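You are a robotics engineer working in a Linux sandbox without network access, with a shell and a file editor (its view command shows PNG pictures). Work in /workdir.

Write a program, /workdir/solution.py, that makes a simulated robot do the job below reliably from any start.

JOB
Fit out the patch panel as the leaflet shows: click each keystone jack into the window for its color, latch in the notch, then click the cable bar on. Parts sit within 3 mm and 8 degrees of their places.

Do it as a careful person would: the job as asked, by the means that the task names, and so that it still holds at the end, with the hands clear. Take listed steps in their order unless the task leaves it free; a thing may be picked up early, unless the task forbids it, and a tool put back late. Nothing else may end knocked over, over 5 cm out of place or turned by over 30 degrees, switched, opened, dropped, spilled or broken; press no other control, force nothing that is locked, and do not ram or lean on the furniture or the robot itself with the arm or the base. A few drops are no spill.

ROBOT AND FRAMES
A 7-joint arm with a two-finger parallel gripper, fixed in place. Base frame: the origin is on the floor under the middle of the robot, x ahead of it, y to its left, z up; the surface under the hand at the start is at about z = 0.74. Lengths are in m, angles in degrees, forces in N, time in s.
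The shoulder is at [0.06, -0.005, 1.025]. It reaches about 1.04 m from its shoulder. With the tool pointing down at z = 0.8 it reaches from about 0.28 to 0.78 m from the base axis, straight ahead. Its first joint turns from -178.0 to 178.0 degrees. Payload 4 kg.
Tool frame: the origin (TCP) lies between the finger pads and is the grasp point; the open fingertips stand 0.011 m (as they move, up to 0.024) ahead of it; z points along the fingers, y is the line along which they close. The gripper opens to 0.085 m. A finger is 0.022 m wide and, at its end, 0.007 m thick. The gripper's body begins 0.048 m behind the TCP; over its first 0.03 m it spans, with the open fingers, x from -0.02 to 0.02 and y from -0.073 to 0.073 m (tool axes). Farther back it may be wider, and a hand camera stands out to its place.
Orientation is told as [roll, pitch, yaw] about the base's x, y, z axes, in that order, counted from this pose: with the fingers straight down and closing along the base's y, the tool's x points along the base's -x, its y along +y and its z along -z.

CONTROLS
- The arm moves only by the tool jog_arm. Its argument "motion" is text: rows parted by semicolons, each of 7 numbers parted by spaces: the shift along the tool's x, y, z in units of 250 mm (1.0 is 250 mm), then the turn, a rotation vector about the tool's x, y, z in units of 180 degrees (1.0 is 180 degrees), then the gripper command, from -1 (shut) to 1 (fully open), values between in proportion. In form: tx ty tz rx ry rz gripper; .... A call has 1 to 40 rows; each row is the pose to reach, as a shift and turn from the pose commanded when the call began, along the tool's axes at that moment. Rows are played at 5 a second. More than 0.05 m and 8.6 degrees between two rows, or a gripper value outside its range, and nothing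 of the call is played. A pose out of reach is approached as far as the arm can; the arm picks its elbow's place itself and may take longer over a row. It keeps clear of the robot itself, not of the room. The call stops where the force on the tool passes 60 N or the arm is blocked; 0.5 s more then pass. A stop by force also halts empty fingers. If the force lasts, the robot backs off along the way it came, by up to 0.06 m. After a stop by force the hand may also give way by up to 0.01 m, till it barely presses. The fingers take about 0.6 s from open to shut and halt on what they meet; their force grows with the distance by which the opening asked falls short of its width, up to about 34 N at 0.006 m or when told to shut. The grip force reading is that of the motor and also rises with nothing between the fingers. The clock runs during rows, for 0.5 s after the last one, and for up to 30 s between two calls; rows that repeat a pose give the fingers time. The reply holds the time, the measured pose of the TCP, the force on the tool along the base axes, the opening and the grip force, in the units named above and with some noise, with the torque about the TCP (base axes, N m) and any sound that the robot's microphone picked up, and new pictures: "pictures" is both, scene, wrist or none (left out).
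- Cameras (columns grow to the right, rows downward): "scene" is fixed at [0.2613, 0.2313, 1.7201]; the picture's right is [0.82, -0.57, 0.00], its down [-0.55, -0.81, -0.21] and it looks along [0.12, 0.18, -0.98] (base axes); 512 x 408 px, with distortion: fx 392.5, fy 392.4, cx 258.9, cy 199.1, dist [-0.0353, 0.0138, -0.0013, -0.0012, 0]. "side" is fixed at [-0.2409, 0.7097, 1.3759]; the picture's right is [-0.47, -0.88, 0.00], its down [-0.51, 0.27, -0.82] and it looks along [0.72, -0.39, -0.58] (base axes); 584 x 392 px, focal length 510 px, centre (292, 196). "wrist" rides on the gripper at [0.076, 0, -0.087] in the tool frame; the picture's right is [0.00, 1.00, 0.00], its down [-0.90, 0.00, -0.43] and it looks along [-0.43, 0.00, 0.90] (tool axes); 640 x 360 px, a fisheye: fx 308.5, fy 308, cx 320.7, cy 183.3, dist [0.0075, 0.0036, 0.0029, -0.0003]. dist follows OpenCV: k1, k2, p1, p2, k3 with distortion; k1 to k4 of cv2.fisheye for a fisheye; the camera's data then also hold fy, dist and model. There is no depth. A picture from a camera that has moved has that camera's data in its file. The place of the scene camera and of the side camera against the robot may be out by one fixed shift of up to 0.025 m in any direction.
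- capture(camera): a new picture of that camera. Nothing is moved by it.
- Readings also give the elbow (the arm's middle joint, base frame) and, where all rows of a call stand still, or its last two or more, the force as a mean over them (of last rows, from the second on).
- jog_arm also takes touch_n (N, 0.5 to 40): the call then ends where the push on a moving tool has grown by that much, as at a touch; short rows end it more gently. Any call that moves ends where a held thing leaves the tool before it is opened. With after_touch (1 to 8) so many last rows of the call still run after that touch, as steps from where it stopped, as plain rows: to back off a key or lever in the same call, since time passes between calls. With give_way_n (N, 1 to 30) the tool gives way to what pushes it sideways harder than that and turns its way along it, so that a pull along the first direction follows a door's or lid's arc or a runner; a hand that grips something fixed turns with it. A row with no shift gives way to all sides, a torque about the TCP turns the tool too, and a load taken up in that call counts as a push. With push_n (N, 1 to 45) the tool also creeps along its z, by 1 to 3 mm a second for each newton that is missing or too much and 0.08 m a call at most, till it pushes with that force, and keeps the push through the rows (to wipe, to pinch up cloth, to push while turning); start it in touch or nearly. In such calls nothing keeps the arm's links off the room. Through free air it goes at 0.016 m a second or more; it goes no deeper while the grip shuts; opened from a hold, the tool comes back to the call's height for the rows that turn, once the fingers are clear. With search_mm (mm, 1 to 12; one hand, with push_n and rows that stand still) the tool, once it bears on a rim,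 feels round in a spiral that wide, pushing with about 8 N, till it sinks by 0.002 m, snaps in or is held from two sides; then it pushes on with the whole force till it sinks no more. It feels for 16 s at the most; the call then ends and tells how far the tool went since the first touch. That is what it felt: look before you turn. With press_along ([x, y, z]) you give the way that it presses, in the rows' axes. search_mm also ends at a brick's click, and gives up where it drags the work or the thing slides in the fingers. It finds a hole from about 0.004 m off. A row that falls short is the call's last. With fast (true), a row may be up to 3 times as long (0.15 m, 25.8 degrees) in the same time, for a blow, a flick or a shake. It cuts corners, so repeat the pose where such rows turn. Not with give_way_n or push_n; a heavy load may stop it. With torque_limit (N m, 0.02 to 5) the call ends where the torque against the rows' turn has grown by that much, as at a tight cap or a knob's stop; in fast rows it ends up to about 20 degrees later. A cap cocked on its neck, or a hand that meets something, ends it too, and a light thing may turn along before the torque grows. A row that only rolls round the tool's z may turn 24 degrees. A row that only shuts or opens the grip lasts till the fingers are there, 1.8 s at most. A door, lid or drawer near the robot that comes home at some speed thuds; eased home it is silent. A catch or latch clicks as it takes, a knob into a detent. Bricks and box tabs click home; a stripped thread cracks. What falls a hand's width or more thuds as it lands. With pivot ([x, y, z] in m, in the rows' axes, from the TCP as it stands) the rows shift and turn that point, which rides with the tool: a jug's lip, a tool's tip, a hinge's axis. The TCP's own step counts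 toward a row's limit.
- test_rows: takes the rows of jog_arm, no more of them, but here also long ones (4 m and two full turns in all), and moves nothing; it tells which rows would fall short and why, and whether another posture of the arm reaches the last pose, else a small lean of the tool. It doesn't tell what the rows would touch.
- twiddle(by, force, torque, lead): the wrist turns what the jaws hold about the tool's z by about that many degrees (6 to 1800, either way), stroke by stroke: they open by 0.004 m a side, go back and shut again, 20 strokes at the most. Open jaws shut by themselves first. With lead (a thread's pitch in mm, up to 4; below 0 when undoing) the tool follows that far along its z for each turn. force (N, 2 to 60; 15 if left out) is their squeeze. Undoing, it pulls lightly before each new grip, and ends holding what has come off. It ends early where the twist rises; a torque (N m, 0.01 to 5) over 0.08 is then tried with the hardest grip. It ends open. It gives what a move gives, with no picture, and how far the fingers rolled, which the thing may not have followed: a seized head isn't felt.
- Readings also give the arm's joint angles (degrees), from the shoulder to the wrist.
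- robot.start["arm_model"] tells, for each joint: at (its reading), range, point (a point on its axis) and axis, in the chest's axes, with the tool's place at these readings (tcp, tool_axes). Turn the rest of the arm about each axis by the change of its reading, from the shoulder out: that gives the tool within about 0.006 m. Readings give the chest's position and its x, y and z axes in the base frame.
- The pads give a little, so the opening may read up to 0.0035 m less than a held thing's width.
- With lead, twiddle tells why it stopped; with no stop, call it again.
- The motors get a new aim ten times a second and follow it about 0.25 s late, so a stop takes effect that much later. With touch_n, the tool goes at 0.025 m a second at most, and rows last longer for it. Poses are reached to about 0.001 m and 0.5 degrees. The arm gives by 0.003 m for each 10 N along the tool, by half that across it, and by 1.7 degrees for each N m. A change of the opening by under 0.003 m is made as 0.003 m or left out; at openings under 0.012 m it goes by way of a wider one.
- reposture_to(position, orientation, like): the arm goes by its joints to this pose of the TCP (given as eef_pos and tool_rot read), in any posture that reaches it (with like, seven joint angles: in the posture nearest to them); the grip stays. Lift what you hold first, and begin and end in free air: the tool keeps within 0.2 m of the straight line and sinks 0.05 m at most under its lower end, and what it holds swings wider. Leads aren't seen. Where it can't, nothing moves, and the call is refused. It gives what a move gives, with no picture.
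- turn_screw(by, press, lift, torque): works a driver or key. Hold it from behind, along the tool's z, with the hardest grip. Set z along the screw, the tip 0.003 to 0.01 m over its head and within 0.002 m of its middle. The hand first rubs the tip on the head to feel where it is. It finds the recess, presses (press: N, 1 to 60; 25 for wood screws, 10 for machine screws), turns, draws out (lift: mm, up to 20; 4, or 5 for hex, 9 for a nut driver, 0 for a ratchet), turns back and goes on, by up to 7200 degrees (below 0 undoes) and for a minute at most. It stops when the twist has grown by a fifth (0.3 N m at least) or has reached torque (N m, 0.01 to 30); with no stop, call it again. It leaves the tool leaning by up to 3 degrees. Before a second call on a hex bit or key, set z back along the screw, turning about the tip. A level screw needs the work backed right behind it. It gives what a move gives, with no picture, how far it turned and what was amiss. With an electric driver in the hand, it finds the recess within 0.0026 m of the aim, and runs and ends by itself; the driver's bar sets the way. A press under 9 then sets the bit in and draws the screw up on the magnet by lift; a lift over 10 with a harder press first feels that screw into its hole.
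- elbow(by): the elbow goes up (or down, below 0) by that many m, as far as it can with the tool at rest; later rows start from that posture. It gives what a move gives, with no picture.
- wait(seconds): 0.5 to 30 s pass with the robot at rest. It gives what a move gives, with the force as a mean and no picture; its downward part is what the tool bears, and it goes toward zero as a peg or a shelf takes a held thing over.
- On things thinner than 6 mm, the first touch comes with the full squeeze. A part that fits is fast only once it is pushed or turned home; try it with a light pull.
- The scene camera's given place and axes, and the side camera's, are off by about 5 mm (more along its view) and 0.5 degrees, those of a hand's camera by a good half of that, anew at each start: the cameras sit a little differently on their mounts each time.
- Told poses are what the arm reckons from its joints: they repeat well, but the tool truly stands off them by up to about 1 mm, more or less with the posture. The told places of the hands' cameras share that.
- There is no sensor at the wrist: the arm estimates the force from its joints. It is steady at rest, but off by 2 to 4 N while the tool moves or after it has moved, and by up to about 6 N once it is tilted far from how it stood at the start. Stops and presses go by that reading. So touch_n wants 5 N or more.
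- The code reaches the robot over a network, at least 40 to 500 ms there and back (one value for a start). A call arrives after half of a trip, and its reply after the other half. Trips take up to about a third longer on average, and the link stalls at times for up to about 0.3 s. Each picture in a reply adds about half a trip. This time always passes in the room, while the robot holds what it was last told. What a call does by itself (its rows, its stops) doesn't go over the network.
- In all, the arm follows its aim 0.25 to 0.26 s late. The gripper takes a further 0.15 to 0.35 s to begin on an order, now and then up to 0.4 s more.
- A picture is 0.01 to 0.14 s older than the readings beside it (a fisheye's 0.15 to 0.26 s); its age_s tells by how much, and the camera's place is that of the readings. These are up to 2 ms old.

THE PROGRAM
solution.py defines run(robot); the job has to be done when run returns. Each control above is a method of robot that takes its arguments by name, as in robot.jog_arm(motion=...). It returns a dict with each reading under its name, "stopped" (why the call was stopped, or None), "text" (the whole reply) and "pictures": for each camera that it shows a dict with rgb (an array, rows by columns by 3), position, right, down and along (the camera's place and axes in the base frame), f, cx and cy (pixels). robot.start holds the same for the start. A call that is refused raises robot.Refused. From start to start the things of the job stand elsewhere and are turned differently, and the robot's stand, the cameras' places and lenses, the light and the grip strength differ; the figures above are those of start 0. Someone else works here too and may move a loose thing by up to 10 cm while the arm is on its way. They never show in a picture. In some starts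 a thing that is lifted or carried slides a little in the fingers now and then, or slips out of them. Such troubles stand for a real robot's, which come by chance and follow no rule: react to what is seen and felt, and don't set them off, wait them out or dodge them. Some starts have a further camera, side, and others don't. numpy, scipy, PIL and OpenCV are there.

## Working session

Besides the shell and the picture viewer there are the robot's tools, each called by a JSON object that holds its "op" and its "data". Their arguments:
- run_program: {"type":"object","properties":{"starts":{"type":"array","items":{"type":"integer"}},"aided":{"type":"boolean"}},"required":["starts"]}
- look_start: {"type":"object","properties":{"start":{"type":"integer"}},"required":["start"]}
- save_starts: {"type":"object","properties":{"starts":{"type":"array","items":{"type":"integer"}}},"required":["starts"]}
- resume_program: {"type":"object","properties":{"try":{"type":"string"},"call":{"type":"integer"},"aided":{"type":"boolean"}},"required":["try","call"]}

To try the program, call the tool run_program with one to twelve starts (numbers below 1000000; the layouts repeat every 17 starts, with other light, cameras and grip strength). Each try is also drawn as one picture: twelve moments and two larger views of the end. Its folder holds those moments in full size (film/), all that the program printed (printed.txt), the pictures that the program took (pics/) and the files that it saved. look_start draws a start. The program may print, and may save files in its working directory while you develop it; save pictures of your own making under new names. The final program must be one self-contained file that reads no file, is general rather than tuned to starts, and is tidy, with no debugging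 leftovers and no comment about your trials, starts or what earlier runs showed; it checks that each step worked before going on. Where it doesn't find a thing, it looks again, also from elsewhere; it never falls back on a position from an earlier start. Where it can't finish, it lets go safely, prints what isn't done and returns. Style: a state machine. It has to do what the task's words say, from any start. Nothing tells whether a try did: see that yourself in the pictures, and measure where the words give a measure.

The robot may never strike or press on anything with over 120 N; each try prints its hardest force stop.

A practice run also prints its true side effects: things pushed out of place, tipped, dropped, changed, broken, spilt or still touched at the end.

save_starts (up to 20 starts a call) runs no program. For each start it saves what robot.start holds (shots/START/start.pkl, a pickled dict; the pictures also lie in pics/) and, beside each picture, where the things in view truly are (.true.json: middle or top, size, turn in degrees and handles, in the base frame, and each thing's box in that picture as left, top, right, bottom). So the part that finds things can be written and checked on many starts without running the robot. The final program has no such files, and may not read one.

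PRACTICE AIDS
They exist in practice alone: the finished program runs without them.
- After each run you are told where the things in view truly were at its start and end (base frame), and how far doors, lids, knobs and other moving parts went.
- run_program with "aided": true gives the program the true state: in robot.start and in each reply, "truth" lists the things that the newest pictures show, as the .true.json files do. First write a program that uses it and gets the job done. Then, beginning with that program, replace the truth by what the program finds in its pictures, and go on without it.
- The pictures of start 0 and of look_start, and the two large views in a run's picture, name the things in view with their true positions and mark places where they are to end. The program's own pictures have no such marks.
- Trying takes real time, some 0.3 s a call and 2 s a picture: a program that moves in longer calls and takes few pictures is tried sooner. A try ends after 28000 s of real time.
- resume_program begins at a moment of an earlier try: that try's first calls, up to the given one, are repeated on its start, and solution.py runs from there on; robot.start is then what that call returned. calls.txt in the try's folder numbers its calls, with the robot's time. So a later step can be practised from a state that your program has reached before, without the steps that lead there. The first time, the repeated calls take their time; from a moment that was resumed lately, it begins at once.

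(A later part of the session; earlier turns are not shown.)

View /tmp/a.png

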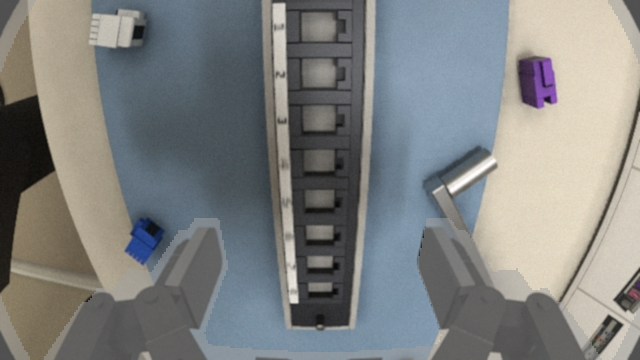

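```bash
cd /workdir; ls; ls dev runs; cat dev/s1_core.py
```

```text
dev
pics
runs
shots
solution.py
start0
dev:
base0.py
base1.py
mont.py
s1_core.py
s2_panel.py
vis0.py

runs:
002_start2
003_start0
004_start0
005_start0
006_start0
007_start0
008_start0
009_start0
010_start0
011_start0
012_start0
013_start0
"""Fit out a keystone patch panel: click eight jacks into their windows, then the cable bar onto its pins.

Everything is found with the cameras. Loose parts lie on their sides, so each is first stood
up on a free spot of the board, gripped again from above, and then pressed home.
Lengths are in metres, poses are 4 x 4 matrices in the base frame unless noted.
"""
import functools
import itertools

import cv2
import numpy as np
from scipy.optimize import least_squares
from scipy.spatial.transform import Rotation

MM = 1e-3
EX, EY, EZ = np.eye(3)


def boxes_mm(*rows):
    """Boxes from rows (x0, x1, y0, y1, z0, z1) in mm, as an array [box, low or high, axis] in m."""
    return np.array(rows, float).reshape(-1, 3, 2).transpose(0, 2, 1) * MM


# ---------------------------------------------------------------------------------------------
# The kit
# ---------------------------------------------------------------------------------------------

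# The leaflet's colours for windows 1 to 8, which is also its order of assembly.
COLOURS = ("blue", "orange", "green", "white", "red", "yellow", "purple", "pink")
BAR = "cable bar"

# Panel frame: origin in the middle of the plate's top, x from window 1 to 8, y toward the notches.
WINDOW_X = (np.arange(8) - 3.5) * 24 * MM
PIN_X, PIN_HEIGHT = 111 * MM, 12 * MM
BOARD_TOP, TABLE_TOP = -11 * MM, -19 * MM
BOARD = boxes_mm((-300, 300, -140, 110, -19, -11))
PANEL = boxes_mm((-130.5, 130.5, -27.5, 27.5, -11, 0),
                 (-115, -107, -4, 4, 0, 12), (107, 115, -4, 4, 0, 12))
TABLE_HEIGHT = 0.74

# Jack frame: origin in the middle of the nose's face, z toward the toothed rear, y toward the latch.
JACK = boxes_mm((-7.35, 7.35, -8, 8, 0, 9), (-8.3, 8.3, -9.35, 8, 8, 23), (3, 8.3, -9.35, 8, 8, 28.4),
                (-8.3, -3, -9.35, 8, 8, 28.4), (-3.1, 3.1, 0, 11.5, 0.3, 14.2))
JACK_MIDDLE = np.array([0, -0.2, 14.5]) * MM
JACK_SEAT_DEPTH = 8 * MM

# Bar frame: origin midway between the feet, x along the rail, z from the feet to the rail.
RAIL = boxes_mm((-118, 118, -7.5, 7.5, 35, 44))[0]
LEG_RADIUS = 6.8 * MM
BAR_SHAPE = np.concatenate([RAIL[None], boxes_mm((-118, -104, -7, 7, 0, 35), (104, 118, -7, 7, 0, 35))])


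# ---------------------------------------------------------------------------------------------
# Poses and shapes
# ---------------------------------------------------------------------------------------------

def pose(position=(0, 0, 0), rotation=np.eye(3)):
    matrix = np.eye(4)
    matrix[:3, :3], matrix[:3, 3] = rotation, position
    return matrix


def turn(axis, degrees):
    return pose(rotation=cv2.Rodrigues(np.radians(degrees) * np.asarray(axis, float))[0])


def step_pose(vector):
    """The pose for a shift and a rotation vector (radians), six numbers in all."""
    return pose(vector[:3], cv2.Rodrigues(np.asarray(vector[3:6], float))[0])


def shifted(matrix, shift):
    return pose(shift) @ matrix


def inverse(matrix):
    return np.linalg.inv(matrix)


def apply(matrix, points):
    return np.asarray(points) @ matrix[:3, :3].T + matrix[:3, 3]


def unit(vectors):
    vectors = np.asarray(vectors, float)
    return vectors / np.maximum(np.linalg.norm(vectors, axis=-1, keepdims=True), 1e-12)


def rotation_vector(matrix):
    return Rotation.from_matrix(matrix[..., :3, :3]).as_rotvec()


def angle_between(a, b):
    return np.degrees(np.arccos(np.clip(np.sum(unit(a) * unit(b), axis=-1), -1, 1)))


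def turn_between(a, b):
    return np.degrees(np.linalg.norm(rotation_vector(inverse(a) @ b), axis=-1))


def aligning(a, b):
    """The shortest rotation that takes direction a to direction b."""
    return turn(unit(np.cross(a, b)), angle_between(a, b))


def wrap(degrees):
    return (degrees + 180) % 360 - 180


def surface_points(boxes, spacing):
    """Points on the faces of boxes, about that far apart, corners included."""
    points = []
    for low, high in boxes:
        lines = [np.linspace(a, b, int(np.ceil((b - a) / spacing)) + 1) for a, b in zip(low, high)]
        grid = np.stack(np.meshgrid(*lines), -1).reshape(-1, 3)
        points.append(grid[((grid == low) | (grid == high)).any(1)])
    return np.concatenate(points)


def box_distance(boxes, points):
    """Signed distance from each point to the nearest of the boxes."""
    gap = np.abs(points[:, None] - boxes.mean(1)) - (boxes[:, 1] - boxes[:, 0]) / 2
    return (np.linalg.norm(np.maximum(gap, 0), axis=2) + np.minimum(gap.max(2), 0)).min(1)


def ray_miss(boxes, origins, rays):
    """How far rays pass outside the outline of boxes (negative where they hit them)."""
    d = [np.ascontiguousarray(rays[..., i], np.float32) for i in range(3)]
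    o = [np.ascontiguousarray(origins[..., i], np.float32) for i in range(3)]
    planes = []
    for j, k in ((0, 1), (1, 2), (2, 0)):
        length = np.hypot(d[j], d[k]) + 1e-9
        a, b = d[j] / length, d[k] / length
        planes.append((j, k, a, b, np.abs(a), np.abs(b), a * o[k] - b * o[j]))
    nearest = np.inf
    for low, high in boxes.astype(np.float32):
        mid, half = (low + high) / 2, (high - low) / 2
        gaps = [np.abs(a * mid[k] - b * mid[j] - offset) - size_a * half[k] - size_b * half[j]
                for j, k, a, b, size_a, size_b, offset in planes]
        nearest = np.minimum(nearest, np.maximum(np.maximum(gaps[0], gaps[1]), gaps[2]))
    return nearest


# ---------------------------------------------------------------------------------------------
# The hand and the arm
# ---------------------------------------------------------------------------------------------

TOOL_DOWN = np.diag([-1.0, 1, -1, 1])
FULL_OPENING = 85 * MM
TIP = 24 * MM
UPPER_ARM, FOREARM, WRIST_TO_TCP = 0.421, 0.314, 0.3095
SHOULDER = np.array([0.06, 0, 1.025])
HAND_BODY = boxes_mm((-15, 15, -43, 43, -105, -50), (-38, 38, -38, 38, -340, -105),
                     (-57, -31, -16, 16, -122, -85), (64, 100, -14, 14, -117, -85),
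                     (35, 70, -6, 6, -130, -100), (35, 80, -49, 49, -172, -140))


@functools.lru_cache(maxsize=None)
def finger_boxes(opening_mm):
    """Pads (the first two boxes) and links of both fingers in the tool frame."""
    h = opening_mm / 2
    tip = np.sqrt(57.5 ** 2 - (h - 5.7) ** 2) - 33.3
    rows = [(-11, 11, h, h + 7, tip - 38, tip), (-8, 8, h + 7, h + 13, tip - 38, tip - 5),
            (-14, 14, h + 1, h + 17, tip - 58, tip - 37), (-7, 7, h + 15, h + 31, tip - 58, tip - 41)]
    for share in (0.15, 0.4, 0.65, 0.9):
        y, z = (h + 7.5) * (1 - share) + 13 * share, (tip - 50) * (1 - share) - 84 * share
        rows.append((-20, 20, y - 7, y + 7, z - 9, z + 9))
        y, z = (h + 24) * (1 - share) + (56 + h / 4) * share, (tip - 50) * (1 - share) + (tip - 98) * share
        rows.append((-7, 7, y - 9, y + 9, z - 9, z + 9))
    return boxes_mm(*[box for x0, x1, y0, y1, z0, z1 in rows
                      for box in ((x0, x1, y0, y1, z0, z1), (x0, x1, -y1, -y0, z0, z1))])


def hand_boxes(opening):
    return np.concatenate([finger_boxes(round(opening / MM)), HAND_BODY])


def posture(tools):
    """Wrist distance from the shoulder, wrist bend (in and across the arm's plane) and last joint angle."""
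    x_axis, z_axis = tools[..., :3, 0], tools[..., :3, 2]
    to_wrist = tools[..., :3, 3] - WRIST_TO_TCP * z_axis - SHOULDER
    span = np.linalg.norm(to_wrist, axis=-1)
    along = unit(to_wrist)
    side = unit(np.cross(EZ, along))
    dip = np.arccos(np.clip((FOREARM ** 2 + span ** 2 - UPPER_ARM ** 2) / (2 * FOREARM * span), -1, 1))
    forearm = along * np.cos(dip)[..., None] - np.cross(along, side) * np.sin(dip)[..., None]
    inward = np.cross(side, forearm)
    bend = np.degrees(np.arctan2(np.sum(z_axis * inward, -1), np.sum(z_axis * forearm, -1)))
    across = np.degrees(np.arcsin(np.sum(z_axis * side, -1).clip(-1, 1)))
    hinge = unit(np.cross(forearm, z_axis) * np.where(bend < 0, -1, 1)[..., None] + 0.2 * side)
    roll = np.degrees(np.arctan2(np.sum(x_axis * hinge, -1), np.sum(x_axis * np.cross(hinge, z_axis), -1)))
    return span, bend, across, wrap(roll + 180)


def strain(tools):
    """How awkward tool poses are for the arm: about 0 when easy, over 1 near the end of a joint."""
    span, bend, across, roll = posture(tools)
    total = np.degrees(np.arccos(np.cos(np.radians(bend)) * np.cos(np.radians(across))))

    def ramp(value, easy, hard):
        return np.maximum((value - easy) / (hard - easy), 0) ** 2

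    return (ramp(span, 0.62, 0.722) + ramp(span, 0.36, 0.262) + ramp(total, 80, 112)
            + ramp(np.abs(roll), 90, 160) + np.minimum(ramp(bend, 25, -10), 1) * (0.3 + ramp(np.abs(across), 0, 35)))


def swing_and_twist(tool):
    """The tool's lean from straight down as a rotation vector, and its yaw before leaning (degrees)."""
    lean = aligning(EZ, -tool[:3, 2])
    upright = inverse(lean) @ tool @ TOOL_DOWN
    return rotation_vector(lean), np.degrees(np.arctan2(upright[1, 0], upright[0, 0]))


def azimuth(point):
    return np.degrees(np.arctan2(point[1] - SHOULDER[1], point[0] - SHOULDER[0]))


def straight(start, end, step=0.02, degrees=6.0):
    """Poses on the direct way from start to end, end included."""
    shift, spin = end[:3, 3] - start[:3, 3], rotation_vector(inverse(start) @ end)
    count = int(max(1, np.ceil(np.linalg.norm(shift) / step), np.ceil(np.degrees(np.linalg.norm(spin)) / degrees)))
    return [shifted(start, shift * s) @ step_pose(np.r_[0, 0, 0, spin * s]) for s in np.arange(1, count + 1) / count]


def sweep(start, end, last_joint=None, step=0.035, degrees=7.0):
    """Poses from start to end that turn the hand the way round which the last joint allows."""
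    lean_0, twist_0 = swing_and_twist(start)
    lean_1, twist_1 = swing_and_twist(end)
    bearing_0, bearing_1 = azimuth(start[:3, 3]), azimuth(end[:3, 3])
    roll_0 = posture(start)[3] if last_joint is None else last_joint
    roll_1 = posture(end)[3]
    spin = (roll_1 + wrap(180 + twist_1 - bearing_1 - roll_1) + bearing_1
            - roll_0 - wrap(180 + twist_0 - bearing_0 - roll_0) - bearing_0)
    shift = end[:3, 3] - start[:3, 3]
    angle = np.hypot(spin, np.degrees(np.linalg.norm(lean_1 - lean_0)))
    count = int(np.ceil(1.15 * max(np.linalg.norm(shift) / step, angle / degrees))) + 1
    shares = np.arange(1, count + 1) / count
    shares -= 0.15 * np.sin(2 * np.pi * shares) / (2 * np.pi)
    return [step_pose(np.r_[start[:3, 3] + shift * s, lean_0 + (lean_1 - lean_0) * s])
            @ turn(EZ, twist_0 + spin * s) @ TOOL_DOWN for s in shares]


class Arm:
    """Plays tool poses on the robot and keeps its latest readings."""

    def __init__(self, robot):
        self.robot = robot
        self.read(robot.start)
        self.aim = self.tool
        self.asked_opening = FULL_OPENING
        self.sounds = []

    def read(self, reply):
        rotation = Rotation.from_euler("xyz", reply["tool_rot"], degrees=True).as_matrix()
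        self.tool = pose(reply["eef_pos"], rotation) @ TOOL_DOWN
        self.joints = np.array(reply["joint angles"])
        self.opening = reply["gripper_width"]
        self.force = np.array(reply.get("mean force", reply["ft_force"]))
        self.stopped = reply["stopped"] or ("out of reach" if "out of reach" in reply["text"] else None)

    def rows(self, poses):
        grip = self.asked_opening / FULL_OPENING * 2 - 1
        steps = inverse(self.aim) @ np.array(poses)
        table = np.column_stack([steps[:, :3, 3] / 0.25, rotation_vector(steps) / np.pi, np.full(len(steps), grip)])
        return ";".join(" ".join(f"{value:.6f}" for value in row) for row in table)

    def play(self, poses, **options):
        """Go through the poses; False where the robot stopped short."""
        for first in range(0, len(poses), 40):
            part = poses[first:first + 40]
            reply = self.robot.jog_arm(motion=self.rows(part), **options)
            self.read(reply)
            self.sounds += [line for line in reply["text"].splitlines() if line.startswith("heard")]
            if self.stopped:
                self.aim = self.aim_after_stop(part)
                return False
            self.aim = part[-1]
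        return True

    def aim_after_stop(self, poses):
        """The pose that the robot is left commanded to: on the rows' line after a touch, else the measured one."""
        line = poses[-1][:3, 3] - self.aim[:3, 3]
        if "row's line" not in self.stopped or turn_between(self.aim, poses[-1]) > 0.5:
            return self.tool
        return shifted(self.aim, unit(line) * (unit(line) @ (self.tool[:3, 3] - self.aim[:3, 3])))

    def move(self, goal, step=0.02, **options):
        return self.play(straight(self.aim, goal, step) + [goal], **options)

    def nudge(self, shift, step=0.02, **options):
        return self.move(shifted(self.aim, shift), step, **options)

    def grip(self, opening):
        self.asked_opening = opening
        self.play([self.aim] * 4)

    def resync(self):
        """In free air, draw the record of the commanded pose toward the measured one."""
        error = inverse(self.aim) @ self.tool
        share = 1.0 if np.linalg.norm(error[:3, 3]) > 3 * MM else 0.25
        self.aim = self.aim @ step_pose(share * np.r_[error[:3, 3], rotation_vector(error)])

    def can_play(self, poses):
        """Ask the robot whether its joints allow this way."""
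        picked = [poses[i] for i in np.unique(np.linspace(0, len(poses) - 1, 40).round().astype(int))]
        try:
            return "short by" not in self.robot.test_rows(motion=self.rows(picked))["text"]
        except self.robot.Refused:
            return True


# ---------------------------------------------------------------------------------------------
# Pictures
# ---------------------------------------------------------------------------------------------

@functools.lru_cache(maxsize=None)
def fisheye_rays(height, width, fx, fy, cx, cy, dist):
    x, y = np.meshgrid((np.arange(width) - cx) / fx, (np.arange(height) - cy) / fy)
    radius = np.hypot(x, y) + 1e-9
    angle = radius
    for _ in range(8):
        angle = radius / np.polyval([*dist[::-1], 1], angle ** 2)
    return np.stack([x / radius * np.sin(angle), y / radius * np.sin(angle), np.cos(angle)], -1)


class View:
    """A picture with its camera. `mount` corrects the told place of the camera, in its own axes."""

    def __init__(self, picture, mount=np.eye(4), tool=None, opening=None):
        axes = np.column_stack([picture["right"], picture["down"], picture["along"]])
        self.told = pose(picture["position"], Rotation.from_matrix(axes).as_matrix())
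        self.mount, self.tool, self.opening = mount, tool, opening
        self.rgb = picture["rgb"].astype(np.float32)
        self.focal = np.array([picture["f"], picture.get("fy", picture["f"])])
        self.centre = np.array([picture["cx"], picture["cy"]])
        self.dist = tuple(picture.get("dist", (0, 0, 0, 0, 0)))
        self.fisheye = picture.get("model") == "fisheye"

    @property
    def camera(self):
        return self.told @ self.mount

    @property
    def own_rays(self):
        return fisheye_rays(*self.rgb.shape[:2], *self.focal, *self.centre, self.dist)

    def clear(self):
        """1 where a pixel shows the scene, 0 where it shows the fingers or the lens's rim."""
        if self.tool is None:
            return np.ones(self.rgb.shape[:2], np.float32)
        camera = inverse(self.tool) @ self.camera
        rays = self.own_rays[::2, ::2]
        miss = ray_miss(hand_boxes(self.opening)[:-5], camera[:3, 3], rays @ camera[:3, :3].T)
        clear = ((miss > 2 * MM) & (rays[..., 2] > 0.47)).astype(np.float32)
        return cv2.resize(clear, self.rgb.shape[1::-1], interpolation=cv2.INTER_NEAREST)

    def project(self, points, camera=None):
        camera = self.camera if camera is None else camera
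        local = (np.asarray(points) - camera[:3, 3]) @ camera[:3, :3]
        if self.fisheye:
            radius = np.hypot(local[..., 0], local[..., 1]) + 1e-12
            angle = np.arctan2(radius, local[..., 2])
            flat = local[..., :2] * (angle * np.polyval([*self.dist[::-1], 1], angle ** 2) / radius)[..., None]
        else:
            flat = (local[..., :2] / np.maximum(local[..., 2:], 1e-3)).clip(-1.5, 1.5)
            flat = flat * np.polyval([self.dist[1], self.dist[0], 1], np.sum(flat ** 2, -1, keepdims=True))
        return flat * self.focal + self.centre

    def sees(self, points):
        return sample(self.clear, self.project(points), outside=0) > 0.99


def sample(image, pixels, outside=None):
    """The image's values at pixel positions of any array shape."""
    grid = np.asarray(pixels, np.float32)
    grid = grid if grid.ndim == 3 else grid.reshape(1, -1, 2)
    border = cv2.BORDER_REPLICATE if outside is None else cv2.BORDER_CONSTANT
    values = cv2.remap(image, grid, None, cv2.INTER_LINEAR, borderMode=border)
    return values.reshape(np.shape(pixels)[:-1] + image.shape[2:])


def blur(image, sigma):
    return cv2.GaussianBlur(np.asarray(image, np.float32), (0, 0), sigma)


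def chroma(rgb):
    """Colour without brightness: the logarithms of red over green and of blue over green."""
    log = np.log(np.asarray(rgb) + 6.0)
    return np.stack([log[..., 0] - log[..., 1], log[..., 2] - log[..., 1]], -1)


class Map:
    """A level grid of points in some frame, onto which pictures are laid out as seen from above."""

    def __init__(self, frame, x_range, y_range, z, cell):
        self.frame, self.cell = frame, cell
        x, y = np.meshgrid(np.arange(*x_range, cell), np.arange(*y_range, cell))
        self.local = np.stack([x, y, np.full_like(x, z)], -1)
        self.points = apply(frame, self.local)

    def lay_out(self, view):
        pixels = view.project(self.points)
        return sample(view.rgb, pixels), sample(view.clear, pixels, outside=0) > 0.99

    def match(self, layers, stencil, reach, angles):
        """The best place for each angle of a stencil(x, y) -> one weight per layer, as (score, pose), best first."""
        count = int(reach / self.cell)
        x, y = np.meshgrid(*[np.arange(-count, count + 1) * self.cell] * 2)
        found = []
        for angle in angles:
            c, s = np.cos(np.radians(angle)), np.sin(np.radians(angle))
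            weights = stencil(c * x + s * y, c * y - s * x)
            score = sum(cv2.filter2D(np.float32(layer), -1, np.float32(weight), borderType=cv2.BORDER_CONSTANT)
                        for layer, weight in zip(layers, weights))
            best = np.unravel_index(score.argmax(), score.shape)
            found.append((float(score[best]), self.frame @ pose(self.local[best]) @ turn(EZ, angle)))
        return sorted(found, key=lambda item: -item[0])


def patch(inside):
    """Weights that average over a part of a stencil."""
    return inside / inside.sum()


def rectangle(x, y, half_x, half_y):
    return (np.abs(x) < half_x) & (np.abs(y) < half_y)
```

```bash
cd /workdir; cat dev/s2_panel.py; cat dev/mont.py; cat solution.py | head -80
```

```text
# ---------------------------------------------------------------------------------------------
# Finding the board and the panel
# ---------------------------------------------------------------------------------------------

def facing_robot(panel):
    """The panel's pose or its half turn, whichever has the notches away from the robot."""
    return panel if panel[:3, 1] @ (panel[:3, 3] - SHOULDER) > 0 else panel @ turn(EZ, 180)


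def find_board(view):
    """A rough pose of the panel from the blue board in a picture of the room, or None."""
    grid = Map(np.eye(4), (-0.9, 1.1), (-1.0, 1.0), TABLE_HEIGHT + 0.008, 0.008)
    rgb, seen = grid.lay_out(view)
    seen &= np.linalg.norm(grid.local[..., :2], axis=-1) < 1.0
    if not seen.any():
        return None
    colour = chroma(blur(rgb, 0.8))
    colour -= np.median(colour[seen], axis=0)
    blue = seen & (colour[..., 1] - colour[..., 0] > 0.25) & (colour[..., 1] > 0.12)

    def stencil(x, y):
        board = rectangle(x, y, 0.3, 0.125)
        return [patch(board & ~rectangle(x, y, 0.13, 0.04)) - patch(rectangle(x, y, 0.34, 0.165) & ~board)]

    score, board = grid.match([blue], stencil, 0.38, range(0, 180, 3))[0]
    return facing_robot(board) @ pose((0, -BOARD[0, :, 1].mean(), -BOARD_TOP)) if score > 0.3 else None


def find_panel(view, rough):
    """The panel's pose to a few mm from a picture that shows all of it, or None."""
    grid = Map(rough, (-0.3, 0.3), (-0.2, 0.2), 0, 1.5 * MM)
    rgb, seen = grid.lay_out(view)
    light = np.log(rgb.mean(-1) + 6)
    light = (light - np.median(light[seen])) * seen

    def stencil(x, y):
        plate = rectangle(x, y, 0.125, 0.022)
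        label = rectangle(x, y + 0.019, 0.096, 0.003)
        windows = rectangle((x % 0.024) - 0.012, y, 0.007, 0.008) & (np.abs(x) < 0.096)
        rim = rectangle(x, y, 0.1305, 0.0275) & ~plate
        return [0.5 * patch(rim) + 0.3 * patch(label) + 0.2 * patch(windows) - patch(plate & ~label & ~windows)]

    angles = np.arange(-16, 16.1, 1.0)
    score, panel = grid.match([light], stencil, 0.135, np.r_[angles, angles + 180])[0]
    return panel if score > 0.3 else None


def panel_edges(eye):
    """Points on the panel's sharp edges as seen from `eye`, with their direction and their brighter side."""
    edges = []

    def add(start, end, bright, count):
        for share in np.linspace(0, 1, count):
            edges.append([np.add(start, np.subtract(end, start) * share) * MM, unit(np.subtract(end, start)), bright])

    def rim(outward, half):
        return (half + 0.2, -2) if eye @ outward > half * MM else (half, 0)

    y, z = rim(EY, 22.3)
    add((-120, y, z), (120, y, z), EY, 60)
    add((-93, -15.8, 0.1), (93, -15.8, 0.1), -EY, 50)
    for sign in (-1, 1):
        y, z = rim(-EY, 22.3)
        add((sign * 99, -y, z), (sign * 122, -y, z), -EY, 10)
        x, z = rim(sign * EX, 125.2)
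        add((sign * x, -19, z), (sign * x, 19, z), sign * EX, 20)
        add((sign * 96, -20, 0.1), (sign * 96, -17.5, 0.1), -sign * EX, 5)
    for middle in WINDOW_X / MM:
        sign = np.sign(eye[0] / MM - middle)
        if abs(eye[0] / MM - middle) > 25:
            add((middle + sign * 7.9, -5, -0.3), (middle + sign * 7.9, 5, -0.3), -sign * EX, 4)
    return np.array(edges).transpose(1, 0, 2)


def edge_normals(view, points, directions):
    pixels = view.project(points)
    along = unit(view.project(points + directions * MM) - pixels)
    return pixels, along[:, ::-1] * (-1, 1)


def edge_profile(image, pixels, normals, reach):
    """Offsets (px) along the normals, and the change of the image across each of them."""
    offsets = np.arange(-reach - 1, reach + 1.01, 0.5)
    values = sample(image, pixels[:, None] + normals[:, None] * offsets[:, None])
    return offsets[2:-2], values[:, 4:] - values[:, :-4]


def peak(offsets, strength):
    """Offset and height of each row's highest value; the height is 0 where that lies at the row's end."""
    rows, best = np.arange(len(strength)), strength.argmax(1)
    inner = best.clip(1, len(offsets) - 2)
    before, top, after = (strength[rows, inner + k] for k in (-1, 0, 1))
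    fine = 0.5 * (before - after) / np.minimum(before - 2 * top + after, -1e-6)
    return offsets[inner] + 0.5 * fine.clip(-1, 1), top * (inner == best)


def fit_panel(views, panel, free_mount=False, hidden=None, reaches=(6, 4, 2.5, 2)):
    """Fit the panel's pose, and on request the hand camera's mount, to its edges in the views.

    Returns the pose, the mount and the share of the edge points in view that agree with them.
    `hidden` tells for a view and points which of them are covered by parts.
    """
    mount = views[0].mount
    spread = np.r_[4 * MM, 4 * MM, 4 * MM if free_mount else 1 * MM, 0.03, [3 * MM] * 3, [0.006] * 3]
    x = np.zeros(10 if free_mount else 4)

    def unpack(x):
        value = x * spread[:len(x)]
        return panel @ step_pose(np.r_[value[:3], 0, 0, value[3]]), step_pose(value[4:]) if free_mount else mount

    def residuals(x):
        moved, eye = unpack(x)
        return np.concatenate([np.sum((view.project(apply(moved, points), view.told @ eye) - targets) * normals, 1)
                               for view, points, normals, targets in matches] + [x])

    for reach in reaches:
        moved, eye = unpack(x)
        matches, in_view = [], 0
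        for view in views:
            view.mount = eye
            points, directions, bright = panel_edges(apply(inverse(moved), view.camera[:3, 3]))
            world = apply(moved, points)
            pixels, normals = edge_normals(view, world, directions @ moved[:3, :3].T)
            normals *= np.sign(np.sum((view.project(apply(moved, points + bright * MM)) - pixels) * normals, 1))[:, None]
            offset, height = peak(*edge_profile(view.rgb.mean(-1), pixels, normals, reach))
            seen = view.sees(world) & (~hidden(view, world) if hidden else True)
            good = seen & (height > 10)
            in_view += seen.sum()
            matches.append((view, points[good], normals[good], (pixels + normals * offset[:, None])[good]))
        x = least_squares(residuals, x, loss="soft_l1", f_scale=0.4, max_nfev=12).x
    return *unpack(x), np.sum(np.abs(residuals(x)[:-len(x)]) < 1.0) / max(in_view, 30)
import sys,cv2,numpy as np
# usage: mont.py out cols scale [crop x0,y0,x1,y1|-] files...
out,cols,sc,crop=sys.argv[1],int(sys.argv[2]),float(sys.argv[3]),sys.argv[4]
ims=[]
for f in sys.argv[5:]:
    i=cv2.imread(f)
    if crop!='-':
        x0,y0,x1,y1=map(int,crop.split(',')); i=i[y0:y1,x0:x1]
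    i=cv2.resize(i,None,fx=sc,fy=sc,interpolation=cv2.INTER_CUBIC if sc>1 else cv2.INTER_AREA)
    if len(sys.argv)>6: cv2.putText(i,f.split('/')[-1][:-4],(3,14),0,0.5,(0,255,255),1)
    ims.append(i)
h=max(i.shape[0] for i in ims); w=max(i.shape[1] for i in ims)
ims=[np.pad(i,((0,h-i.shape[0]),(0,w-i.shape[1]),(0,0))) for i in ims]
while len(ims)%cols: ims.append(np.zeros_like(ims[0]))
cv2.imwrite(out,np.vstack([np.hstack(ims[k:k+cols]) for k in range(0,len(ims),cols)]))
import numpy as np, cv2, pickle, os, time
from scipy.spatial.transform import Rotation as Rot
R0=np.diag([-1.,1,-1]); UP=np.array([0,0,1.])
def rpy2R(r): return Rot.from_euler('xyz',r,degrees=True).as_matrix()@R0
def R2rpy(R): return Rot.from_matrix(R@R0).as_euler('xyz',degrees=True)
def Rz(a): return Rot.from_euler('z',a,degrees=True).as_matrix()
def Ry(a): return Rot.from_euler('y',a,degrees=True).as_matrix()
def Rx(a): return Rot.from_euler('x',a,degrees=True).as_matrix()
def expm(v): return cv2.Rodrigues(np.asarray(v,float))[0]
def logm(R): return Rot.from_matrix(R).as_rotvec()
def wrap(a): return (a+180)%360-180
CAMP=np.array([0.076,0,-0.087]); CAMA=np.array([-0.43,0,0.903])
def swing_twist(R):
    d=-R[:,2]; ax=np.cross(UP,d); n=np.linalg.norm(ax)
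    sw=ax/n*np.arctan2(n,d[2]) if n>1e-9 else np.zeros(3)
    T=expm(sw).T@R@R0
    return sw,np.degrees(np.arctan2(T[1,0],T[0,0]))
class Arm:
    def __init__(s,robot):
        s.r=robot; s.last=robot.start; s.g=1.0; s.sync(); s.n=0
    def sync(s):
        s.p=np.array(s.last['eef_pos']); s.R=rpy2R(s.last['tool_rot']); s.q=np.array(s.last['joint angles'])
    def row(s,p,R,g):
        t=s.R.T@(p-s.p)/0.25; r=logm(s.R.T@R)/np.pi
        return ' '.join('%.6f'%v for v in [*t,*r,g])
    def play(s,poses,**kw):
        for i in range(0,len(poses),40):
            ch=poses[i:i+40]
            s.last=s.r.jog_arm(motion=';'.join(s.row(*q) for q in ch),**kw)
            s.g=ch[-1][2]; s.sync()
            if s.last['stopped'] or 'out of reach' in s.last['text']:
                print('STOP',s.last['stopped'],[l for l in s.last['text'].split('\n') if 'reach' in l]); return s.last
        return s.last
    def line(s,p,R=None,g=None,step=0.04,ast=7.,hold=0):
        p=np.array(p,float); R=s.R if R is None else R; g=s.g if g is None else g
        sw0,t0=swing_twist(s.R); sw1,t1=swing_twist(R)
        az0=np.degrees(np.arctan2(s.p[1],s.p[0]-.06)); az1=np.degrees(np.arctan2(p[1],p[0]-.06))
        e0=wrap(180+t0-az0); e0=s.q[6]+wrap(e0-s.q[6])
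        e1=wrap(180+t1-az1)
        dt=e1-e0+az1-az0
        if abs(wrap(t1-t0))<15 and abs(e0+wrap(t1-t0)-az1+az0)<190: dt=wrap(t1-t0)
        n=int(max(1,np.ceil(np.linalg.norm(p-s.p)/step),np.ceil((abs(dt)+np.degrees(np.linalg.norm(sw1-sw0)))/ast)))
        return [(s.p+(p-s.p)*k/n,expm(sw0+(sw1-sw0)*k/n)@Rz(t0+dt*k/n)@R0,g) for k in range(1,n+1)]+[(p,R,g)]*hold
    def go(s,p,R=None,g=None,step=0.04,ast=7.,hold=0,fine=False,**kw):
        R=s.R if R is None else R
        r=s.play(s.line(p,R,g,step,ast,hold),**kw)
        if fine: r=s.play(s.line(p,R,g,step,ast,1))
        return r
    def grip(s,w,hold=3):
        g=-1 if w<=0 else w/0.085*2-1
        return s.play([(s.p,s.R,g)]*hold)
    def snap(s,name,cam='wrist'):
        r=s.r.capture(camera=cam)
        d=dict(r); d['arm']=dict(s.last)
        pickle.dump(d,open(name+'.pkl','wb'))
        cv2.imwrite(name+'.png',r['pictures'][cam]['rgb'][:,:,::-1])
        return r
    def look(s,target,dist,yaw,pitch=0,hold=2,up=0):
        R=Rz(yaw)@Ry(pitch)@R0
        d=Ry(up)@CAMA
        p=np.array(target)-R@(CAMP+d*dist)
        assert p[2]>0.770,p
        return s.go(p,R,hold=hold)
    def say(s,tag):
        l=s.last
        extra=[x for x in l['text'].split('\n') if x.split(':')[0] not in ('clock','eef_pos','tool_rot','ft_force','mean force','torque','gripper_width','grip_force','joint angles','elbow','chest position','chest axes',"joints allow a turn about the tool's z of")]
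        print(tag,l['clock'],l['eef_pos'],l['tool_rot'],'F',l.get('mean force',l['ft_force']),'T',l['torque'],'w',l['gripper_width'],l['grip_force'],'q',l['joint angles'],extra)
def frame(z,y):
    z=z/np.linalg.norm(z); return np.array([np.cross(y,z),y,z]).T
def tr(a,cam='scene'): print([(x['centre'],x['tilt'],x['yaw'],x['foot_top_z']) for x in a.r.capture(camera=cam)['truth'] if 'bar' in x['name']])
def run(robot):
    a=Arm(robot)
    P=np.array([0.3969,0.43697,0.759]); Rp=Rz(-45.03)
    t=np.array([0.5701,0.5030,0.7515]);Rb=Rz(-9)@Ry(2.3)@Rx(90)
    th=np.radians(27); z=-np.array([0,np.cos(th),np.sin(th)])
    G=frame(z,np.array([1.,0,0]))
    if G[1,0]>0: G=frame(z,np.array([-1.,0,0]))
    gp=np.array([-.111,0,.015])+z*(.002-.024)
    R=Rb@G;p=t+Rb@gp
    a.go(p-R[:,2]*.04+[0,0,.03],R,g=.032/.085*2-1); a.go(p-R[:,2]*.02,step=.01,fine=True); a.go(p,R,step=.004,hold=1); a.say('at'); print(p); a.snap('at')
```

```bash
cd /workdir; ls shots/0 shots/0/pics; cat shots/0/pics/*wrist*.true.json | head -c 3000; echo; ls runs/013_start0 runs/013_start0/*; cat runs/013_start0/calls.txt | head -20; cat dev/vis0.py
```

```text
shots/0:
pics
start.pkl

shots/0/pics:
000_scene.json
000_scene.png
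000_scene.true.json
000_side.json
000_side.png
000_side.true.json
000_wrist.json
000_wrist.png
000_wrist.true.json
{"time_s": 0.0, "things": [{"name": "blue keystone", "centre": [0.339, 0.318, 0.756], "size": [0.017, 0.021, 0.029], "yaw": 96.0, "tilt": 90, "foot_top_z": [0.748, 0.765], "box": [421, 59, 454, 83]}, {"name": "orange keystone", "centre": [0.201, 0.457, 0.756], "size": [0.017, 0.021, 0.029], "yaw": 12.0, "tilt": 90, "foot_top_z": [0.748, 0.765], "box": [526, -43, 562, -5]}, {"name": "green keystone", "centre": [0.643, 0.299, 0.756], "size": [0.017, 0.021, 0.029], "yaw": 167.0, "tilt": 90, "foot_top_z": [0.748, 0.765], "box": [384, 272, 404, 295]}, {"name": "white keystone", "centre": [0.249, 0.427, 0.756], "size": [0.017, 0.021, 0.029], "yaw": 34.0, "tilt": 90, "foot_top_z": [0.748, 0.765], "box": [507, -11, 538, 26]}, {"name": "red keystone", "centre": [0.308, 0.713, 0.751], "size": [0.017, 0.021, 0.029], "yaw": 16.0, "tilt": 105, "foot_top_z": [0.737, 0.765], "box": [633, 77, 653, 98]}, {"name": "yellow keystone", "centre": [0.606, 0.347, 0.756], "size": [0.017, 0.021, 0.029], "yaw": 144.0, "tilt": 90, "foot_top_z": [0.748, 0.765]}, {"name": "purple keystone", "centre": [0.445, 0.58, 0.751], "size": [0.017, 0.021, 0.029], "yaw": 65.0, "tilt": 90, "foot_top_z": [0.74, 0.761], "box": [566, 151, 588, 175]}, {"name": "pink keystone", "centre": [0.558, 0.27, 0.756], "size": [0.017, 0.021, 0.029], "yaw": 65.0, "tilt": 90, "foot_top_z": [0.748, 0.765], "box": [368, 228, 395, 252]}, {"name": "cable bar", "centre": [0.566, 0.483, 0.752], "size": [0.24, 0.015, 0.044], "yaw": -9.0, "tilt": 88, "foot_top_z": [0.739, 0.764], "box": [476, 160, 556, 291]}, {"name": "panel kit board", "centre": [0.385, 0.428, 0.748], "size": [0.6, 0.25, 0.017], "yaw": -45.0, "tilt": 0, "foot_top_z":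 [0.74, 0.757], "box": [275, -143, 658, 299]}, {"name": "patch panel", "centre": [0.396, 0.438, 0.759], "size": [0.25, 0.044, 0.023], "yaw": -45.0, "tilt": 0, "foot_top_z": [0.748, 0.771], "box": [429, 27, 591, 200]}]}
runs/013_start0/at.pkl
runs/013_start0/at.png
runs/013_start0/calls.txt
runs/013_start0/film.png
runs/013_start0/lift.pkl
runs/013_start0/lift.png
runs/013_start0/lifts.pkl
runs/013_start0/lifts.png
runs/013_start0/over.pkl
runs/013_start0/over.png
runs/013_start0/overs.pkl
runs/013_start0/overs.png
runs/013_start0/printed.txt
runs/013_start0/solution.py

runs/013_start0:
at.pkl
at.png
calls.txt
film
film.png
lift.pkl
lift.png
lifts.pkl
lifts.png
over.pkl
over.png
overs.pkl
overs.png
pics
printed.txt
solution.py

runs/013_start0/film:
00_0s.png
01_0s.png
02_9s.png
03_9s.png
04_15s.png
05_15s.png
06_20s.png
07_20s.png
08_29s.png
09_29s.png
10_31s.png
11_31s.png

runs/013_start0/pics:
000_scene.json
000_scene.png
000_side.json
000_side.png
000_wrist.json
000_wrist.png
008_wrist.json
008_wrist.png
012_wrist.json
012_wrist.png
013_side.json
013_side.png
014_side.json
014_side.png
018_wrist.json
018_wrist.png
019_side.json
019_side.png
020_side.json
020_side.png
1 8.6 s jog_arm
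2 10.2 s jog_arm
3 11.9 s jog_arm
4 13.0 s jog_arm
5 15.2 s jog_arm
6 15.4 s capture
7 17.3 s jog_arm
8 20.4 s jog_arm
9 20.6 s capture
10 21.0 s capture
11 21.4 s capture
12 23.0 s jog_arm
13 29.4 s jog_arm
14 29.6 s capture
15 29.9 s capture
16 30.3 s capture
exec(open('/workdir/dev/base1.py').read())
from scipy.optimize import least_squares
class V:
    def __init__(s,f):
        d=pickle.load(open(f,'rb')); c=s.c=d['pictures']['wrist']; s.d=d
        U,_,Vt=np.linalg.svd(np.array([c['right'],c['down'],c['along']]).T); s.R=U@Vt; s.t=np.array(c['position'])
        s.im=c['rgb'].astype('f'); s.g=s.im.mean(2)
    def proj(s,X,dl=np.zeros(6)):
        R=s.R@expm(dl[3:6]); t=s.t+s.R@dl[:3]; c=s.c
        x=(X-t)@R
        r=np.hypot(x[...,0],x[...,1]);th=np.arctan2(r,x[...,2]);k=c['dist'];t2=th*th
        d=th*(1+t2*(k[0]+t2*(k[1]+t2*(k[2]+t2*k[3]))))/np.maximum(r,1e-12)
        return np.stack([c['f']*x[...,0]*d+c['cx'],c['fy']*x[...,1]*d+c['cy']],-1)
    def cam(s,dl): return s.t+s.R@dl[:3]
def samp(im,uv): return cv2.remap(im,uv[...,0].astype('f'),uv[...,1].astype('f'),cv2.INTER_CUBIC,borderMode=cv2.BORDER_REPLICATE)
def search(g,uv,n,L,minG=6):
    s=np.arange(-L-1,L+1.01,.25)
    pr=samp(g,uv[:,None]+n[:,None]*s[None,:,None])
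    gr=pr[:,6:]-pr[:,:-6]; ss=s[3:-3]
    k=np.clip(gr.argmax(1),2,len(ss)-3); i=np.arange(len(k))
    a,b,c=gr[i,k-2],gr[i,k],gr[i,k+2]
    off=ss[k]+.5*np.clip(.5*(a-c)/np.minimum(a-2*b+c,-1e-6),-1,1)
    return off,(b>minG)&(k>2)&(k<len(ss)-3)
def rays(v,dl):
    c=v.c;u,w=np.meshgrid(np.arange(640),np.arange(360));x=(u-c['cx'])/c['f'];y=(w-c['cy'])/c['fy'];rd=np.hypot(x,y)+1e-9;th=rd.copy();k=c['dist']
    for _ in range(8):
        t2=th*th;th=rd/(1+t2*(k[0]+t2*(k[1]+t2*(k[2]+t2*k[3]))))
    d=np.stack([x/rd*np.sin(th),y/rd*np.sin(th),np.cos(th)],-1)
    return d@(v.R@expm(dl[3:6])).T
def miss(o,d,boxes):
    best=None
    for lo,hi in boxes:
        c=(np.array(lo)+hi)/2-o;h=(np.array(hi)-lo)/2;m=None
        for j,k in((0,1),(1,2),(2,0)):
            g=(abs(d[...,j]*c[k]-d[...,k]*c[j])-abs(d[...,j])*h[k]-abs(d[...,k])*h[j])/np.hypot(d[...,j],d[...,k])
            m=g if m is None else np.maximum(m,g)
        best=m if best is None else np.minimum(best,m)
    return best
```

```bash
cd /workdir; python dev/mont.py /tmp/m.png 3 1 - shots/0/pics/*scene.png shots/2/pics/*scene.png shots/3/pics/*scene.png shots/6/pics/*scene.png shots/9/pics/*scene.png shots/12/pics/*scene.png; python - <<'E'
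import pickle
d=pickle.load(open('/workdir/shots/0/start.pkl','rb'))
print(d.keys()); print(d['text']); print(d['arm_model'])
E
```

```text
dict_keys(['stopped', 'text', 'clock', 'eef_pos', 'tool_rot', 'ft_force', 'torque', 'gripper_width', 'grip_force', 'joint angles', 'elbow', 'chest position', 'chest axes', 'pictures', 'arm_model'])
clock: 0.0
eef_pos: [0.3938, 0.1894, 0.9973]
tool_rot: [0.0, 0.0, 0.0]
ft_force: [0.0, 0.0, 0.0]
torque: [0.0, 0.0, 0.0]
gripper_width: 0.0851
grip_force: 0.0
joint angles: [-1.0, 17.4, -39.4, 99.7, 11.9, 67.1, 138.2]
elbow: [0.1819, -0.0089, 1.4281]
chest position: [0.0001, 0.0001, 1.0247]
chest axes: [[1.0, 0.0, 0.0], [0.0, 1.0, 0.0], [0.0, 0.0, 1.0]]
{'at': [-1.0, 17.39, -39.42, 99.7, 11.89, 67.12, 138.18], 'range': [[-175.0, 175.0], [-126.0, 126.0], [-175.0, 175.0], [2.0, 145.0], [-175.0, 175.0], [-117.0, 117.0], [-175.0, 175.0]], 'point': [[0.06, 0.0, -0.1284], [0.0599, -0.0054, 0.0], [0.1227, -0.0128, 0.2008], [0.1818, -0.009, 0.4027], [0.3212, 0.124, 0.323], [0.3938, 0.1892, 0.2818], [0.3938, 0.1894, 0.1144]], 'axis': [[0.0, 0.0, 1.0], [0.0175, 0.9998, 0.0], [-0.2988, 0.0052, -0.9543], [-0.5925, 0.7829, 0.1898], [-0.6871, -0.6141, 0.3884], [-0.6664, 0.7456, 0.0], [-0.0003, -0.0003, 1.0]], 'slides': [False, False, False, False, False, False, False], 'tcp': [0.3938, 0.1894, -0.0277], 'tool_axes': [[-1.0, 0.0006, -0.0003], [0.0006, 1.0, 0.0003], [0.0003, 0.0003, -1.0]]}
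```

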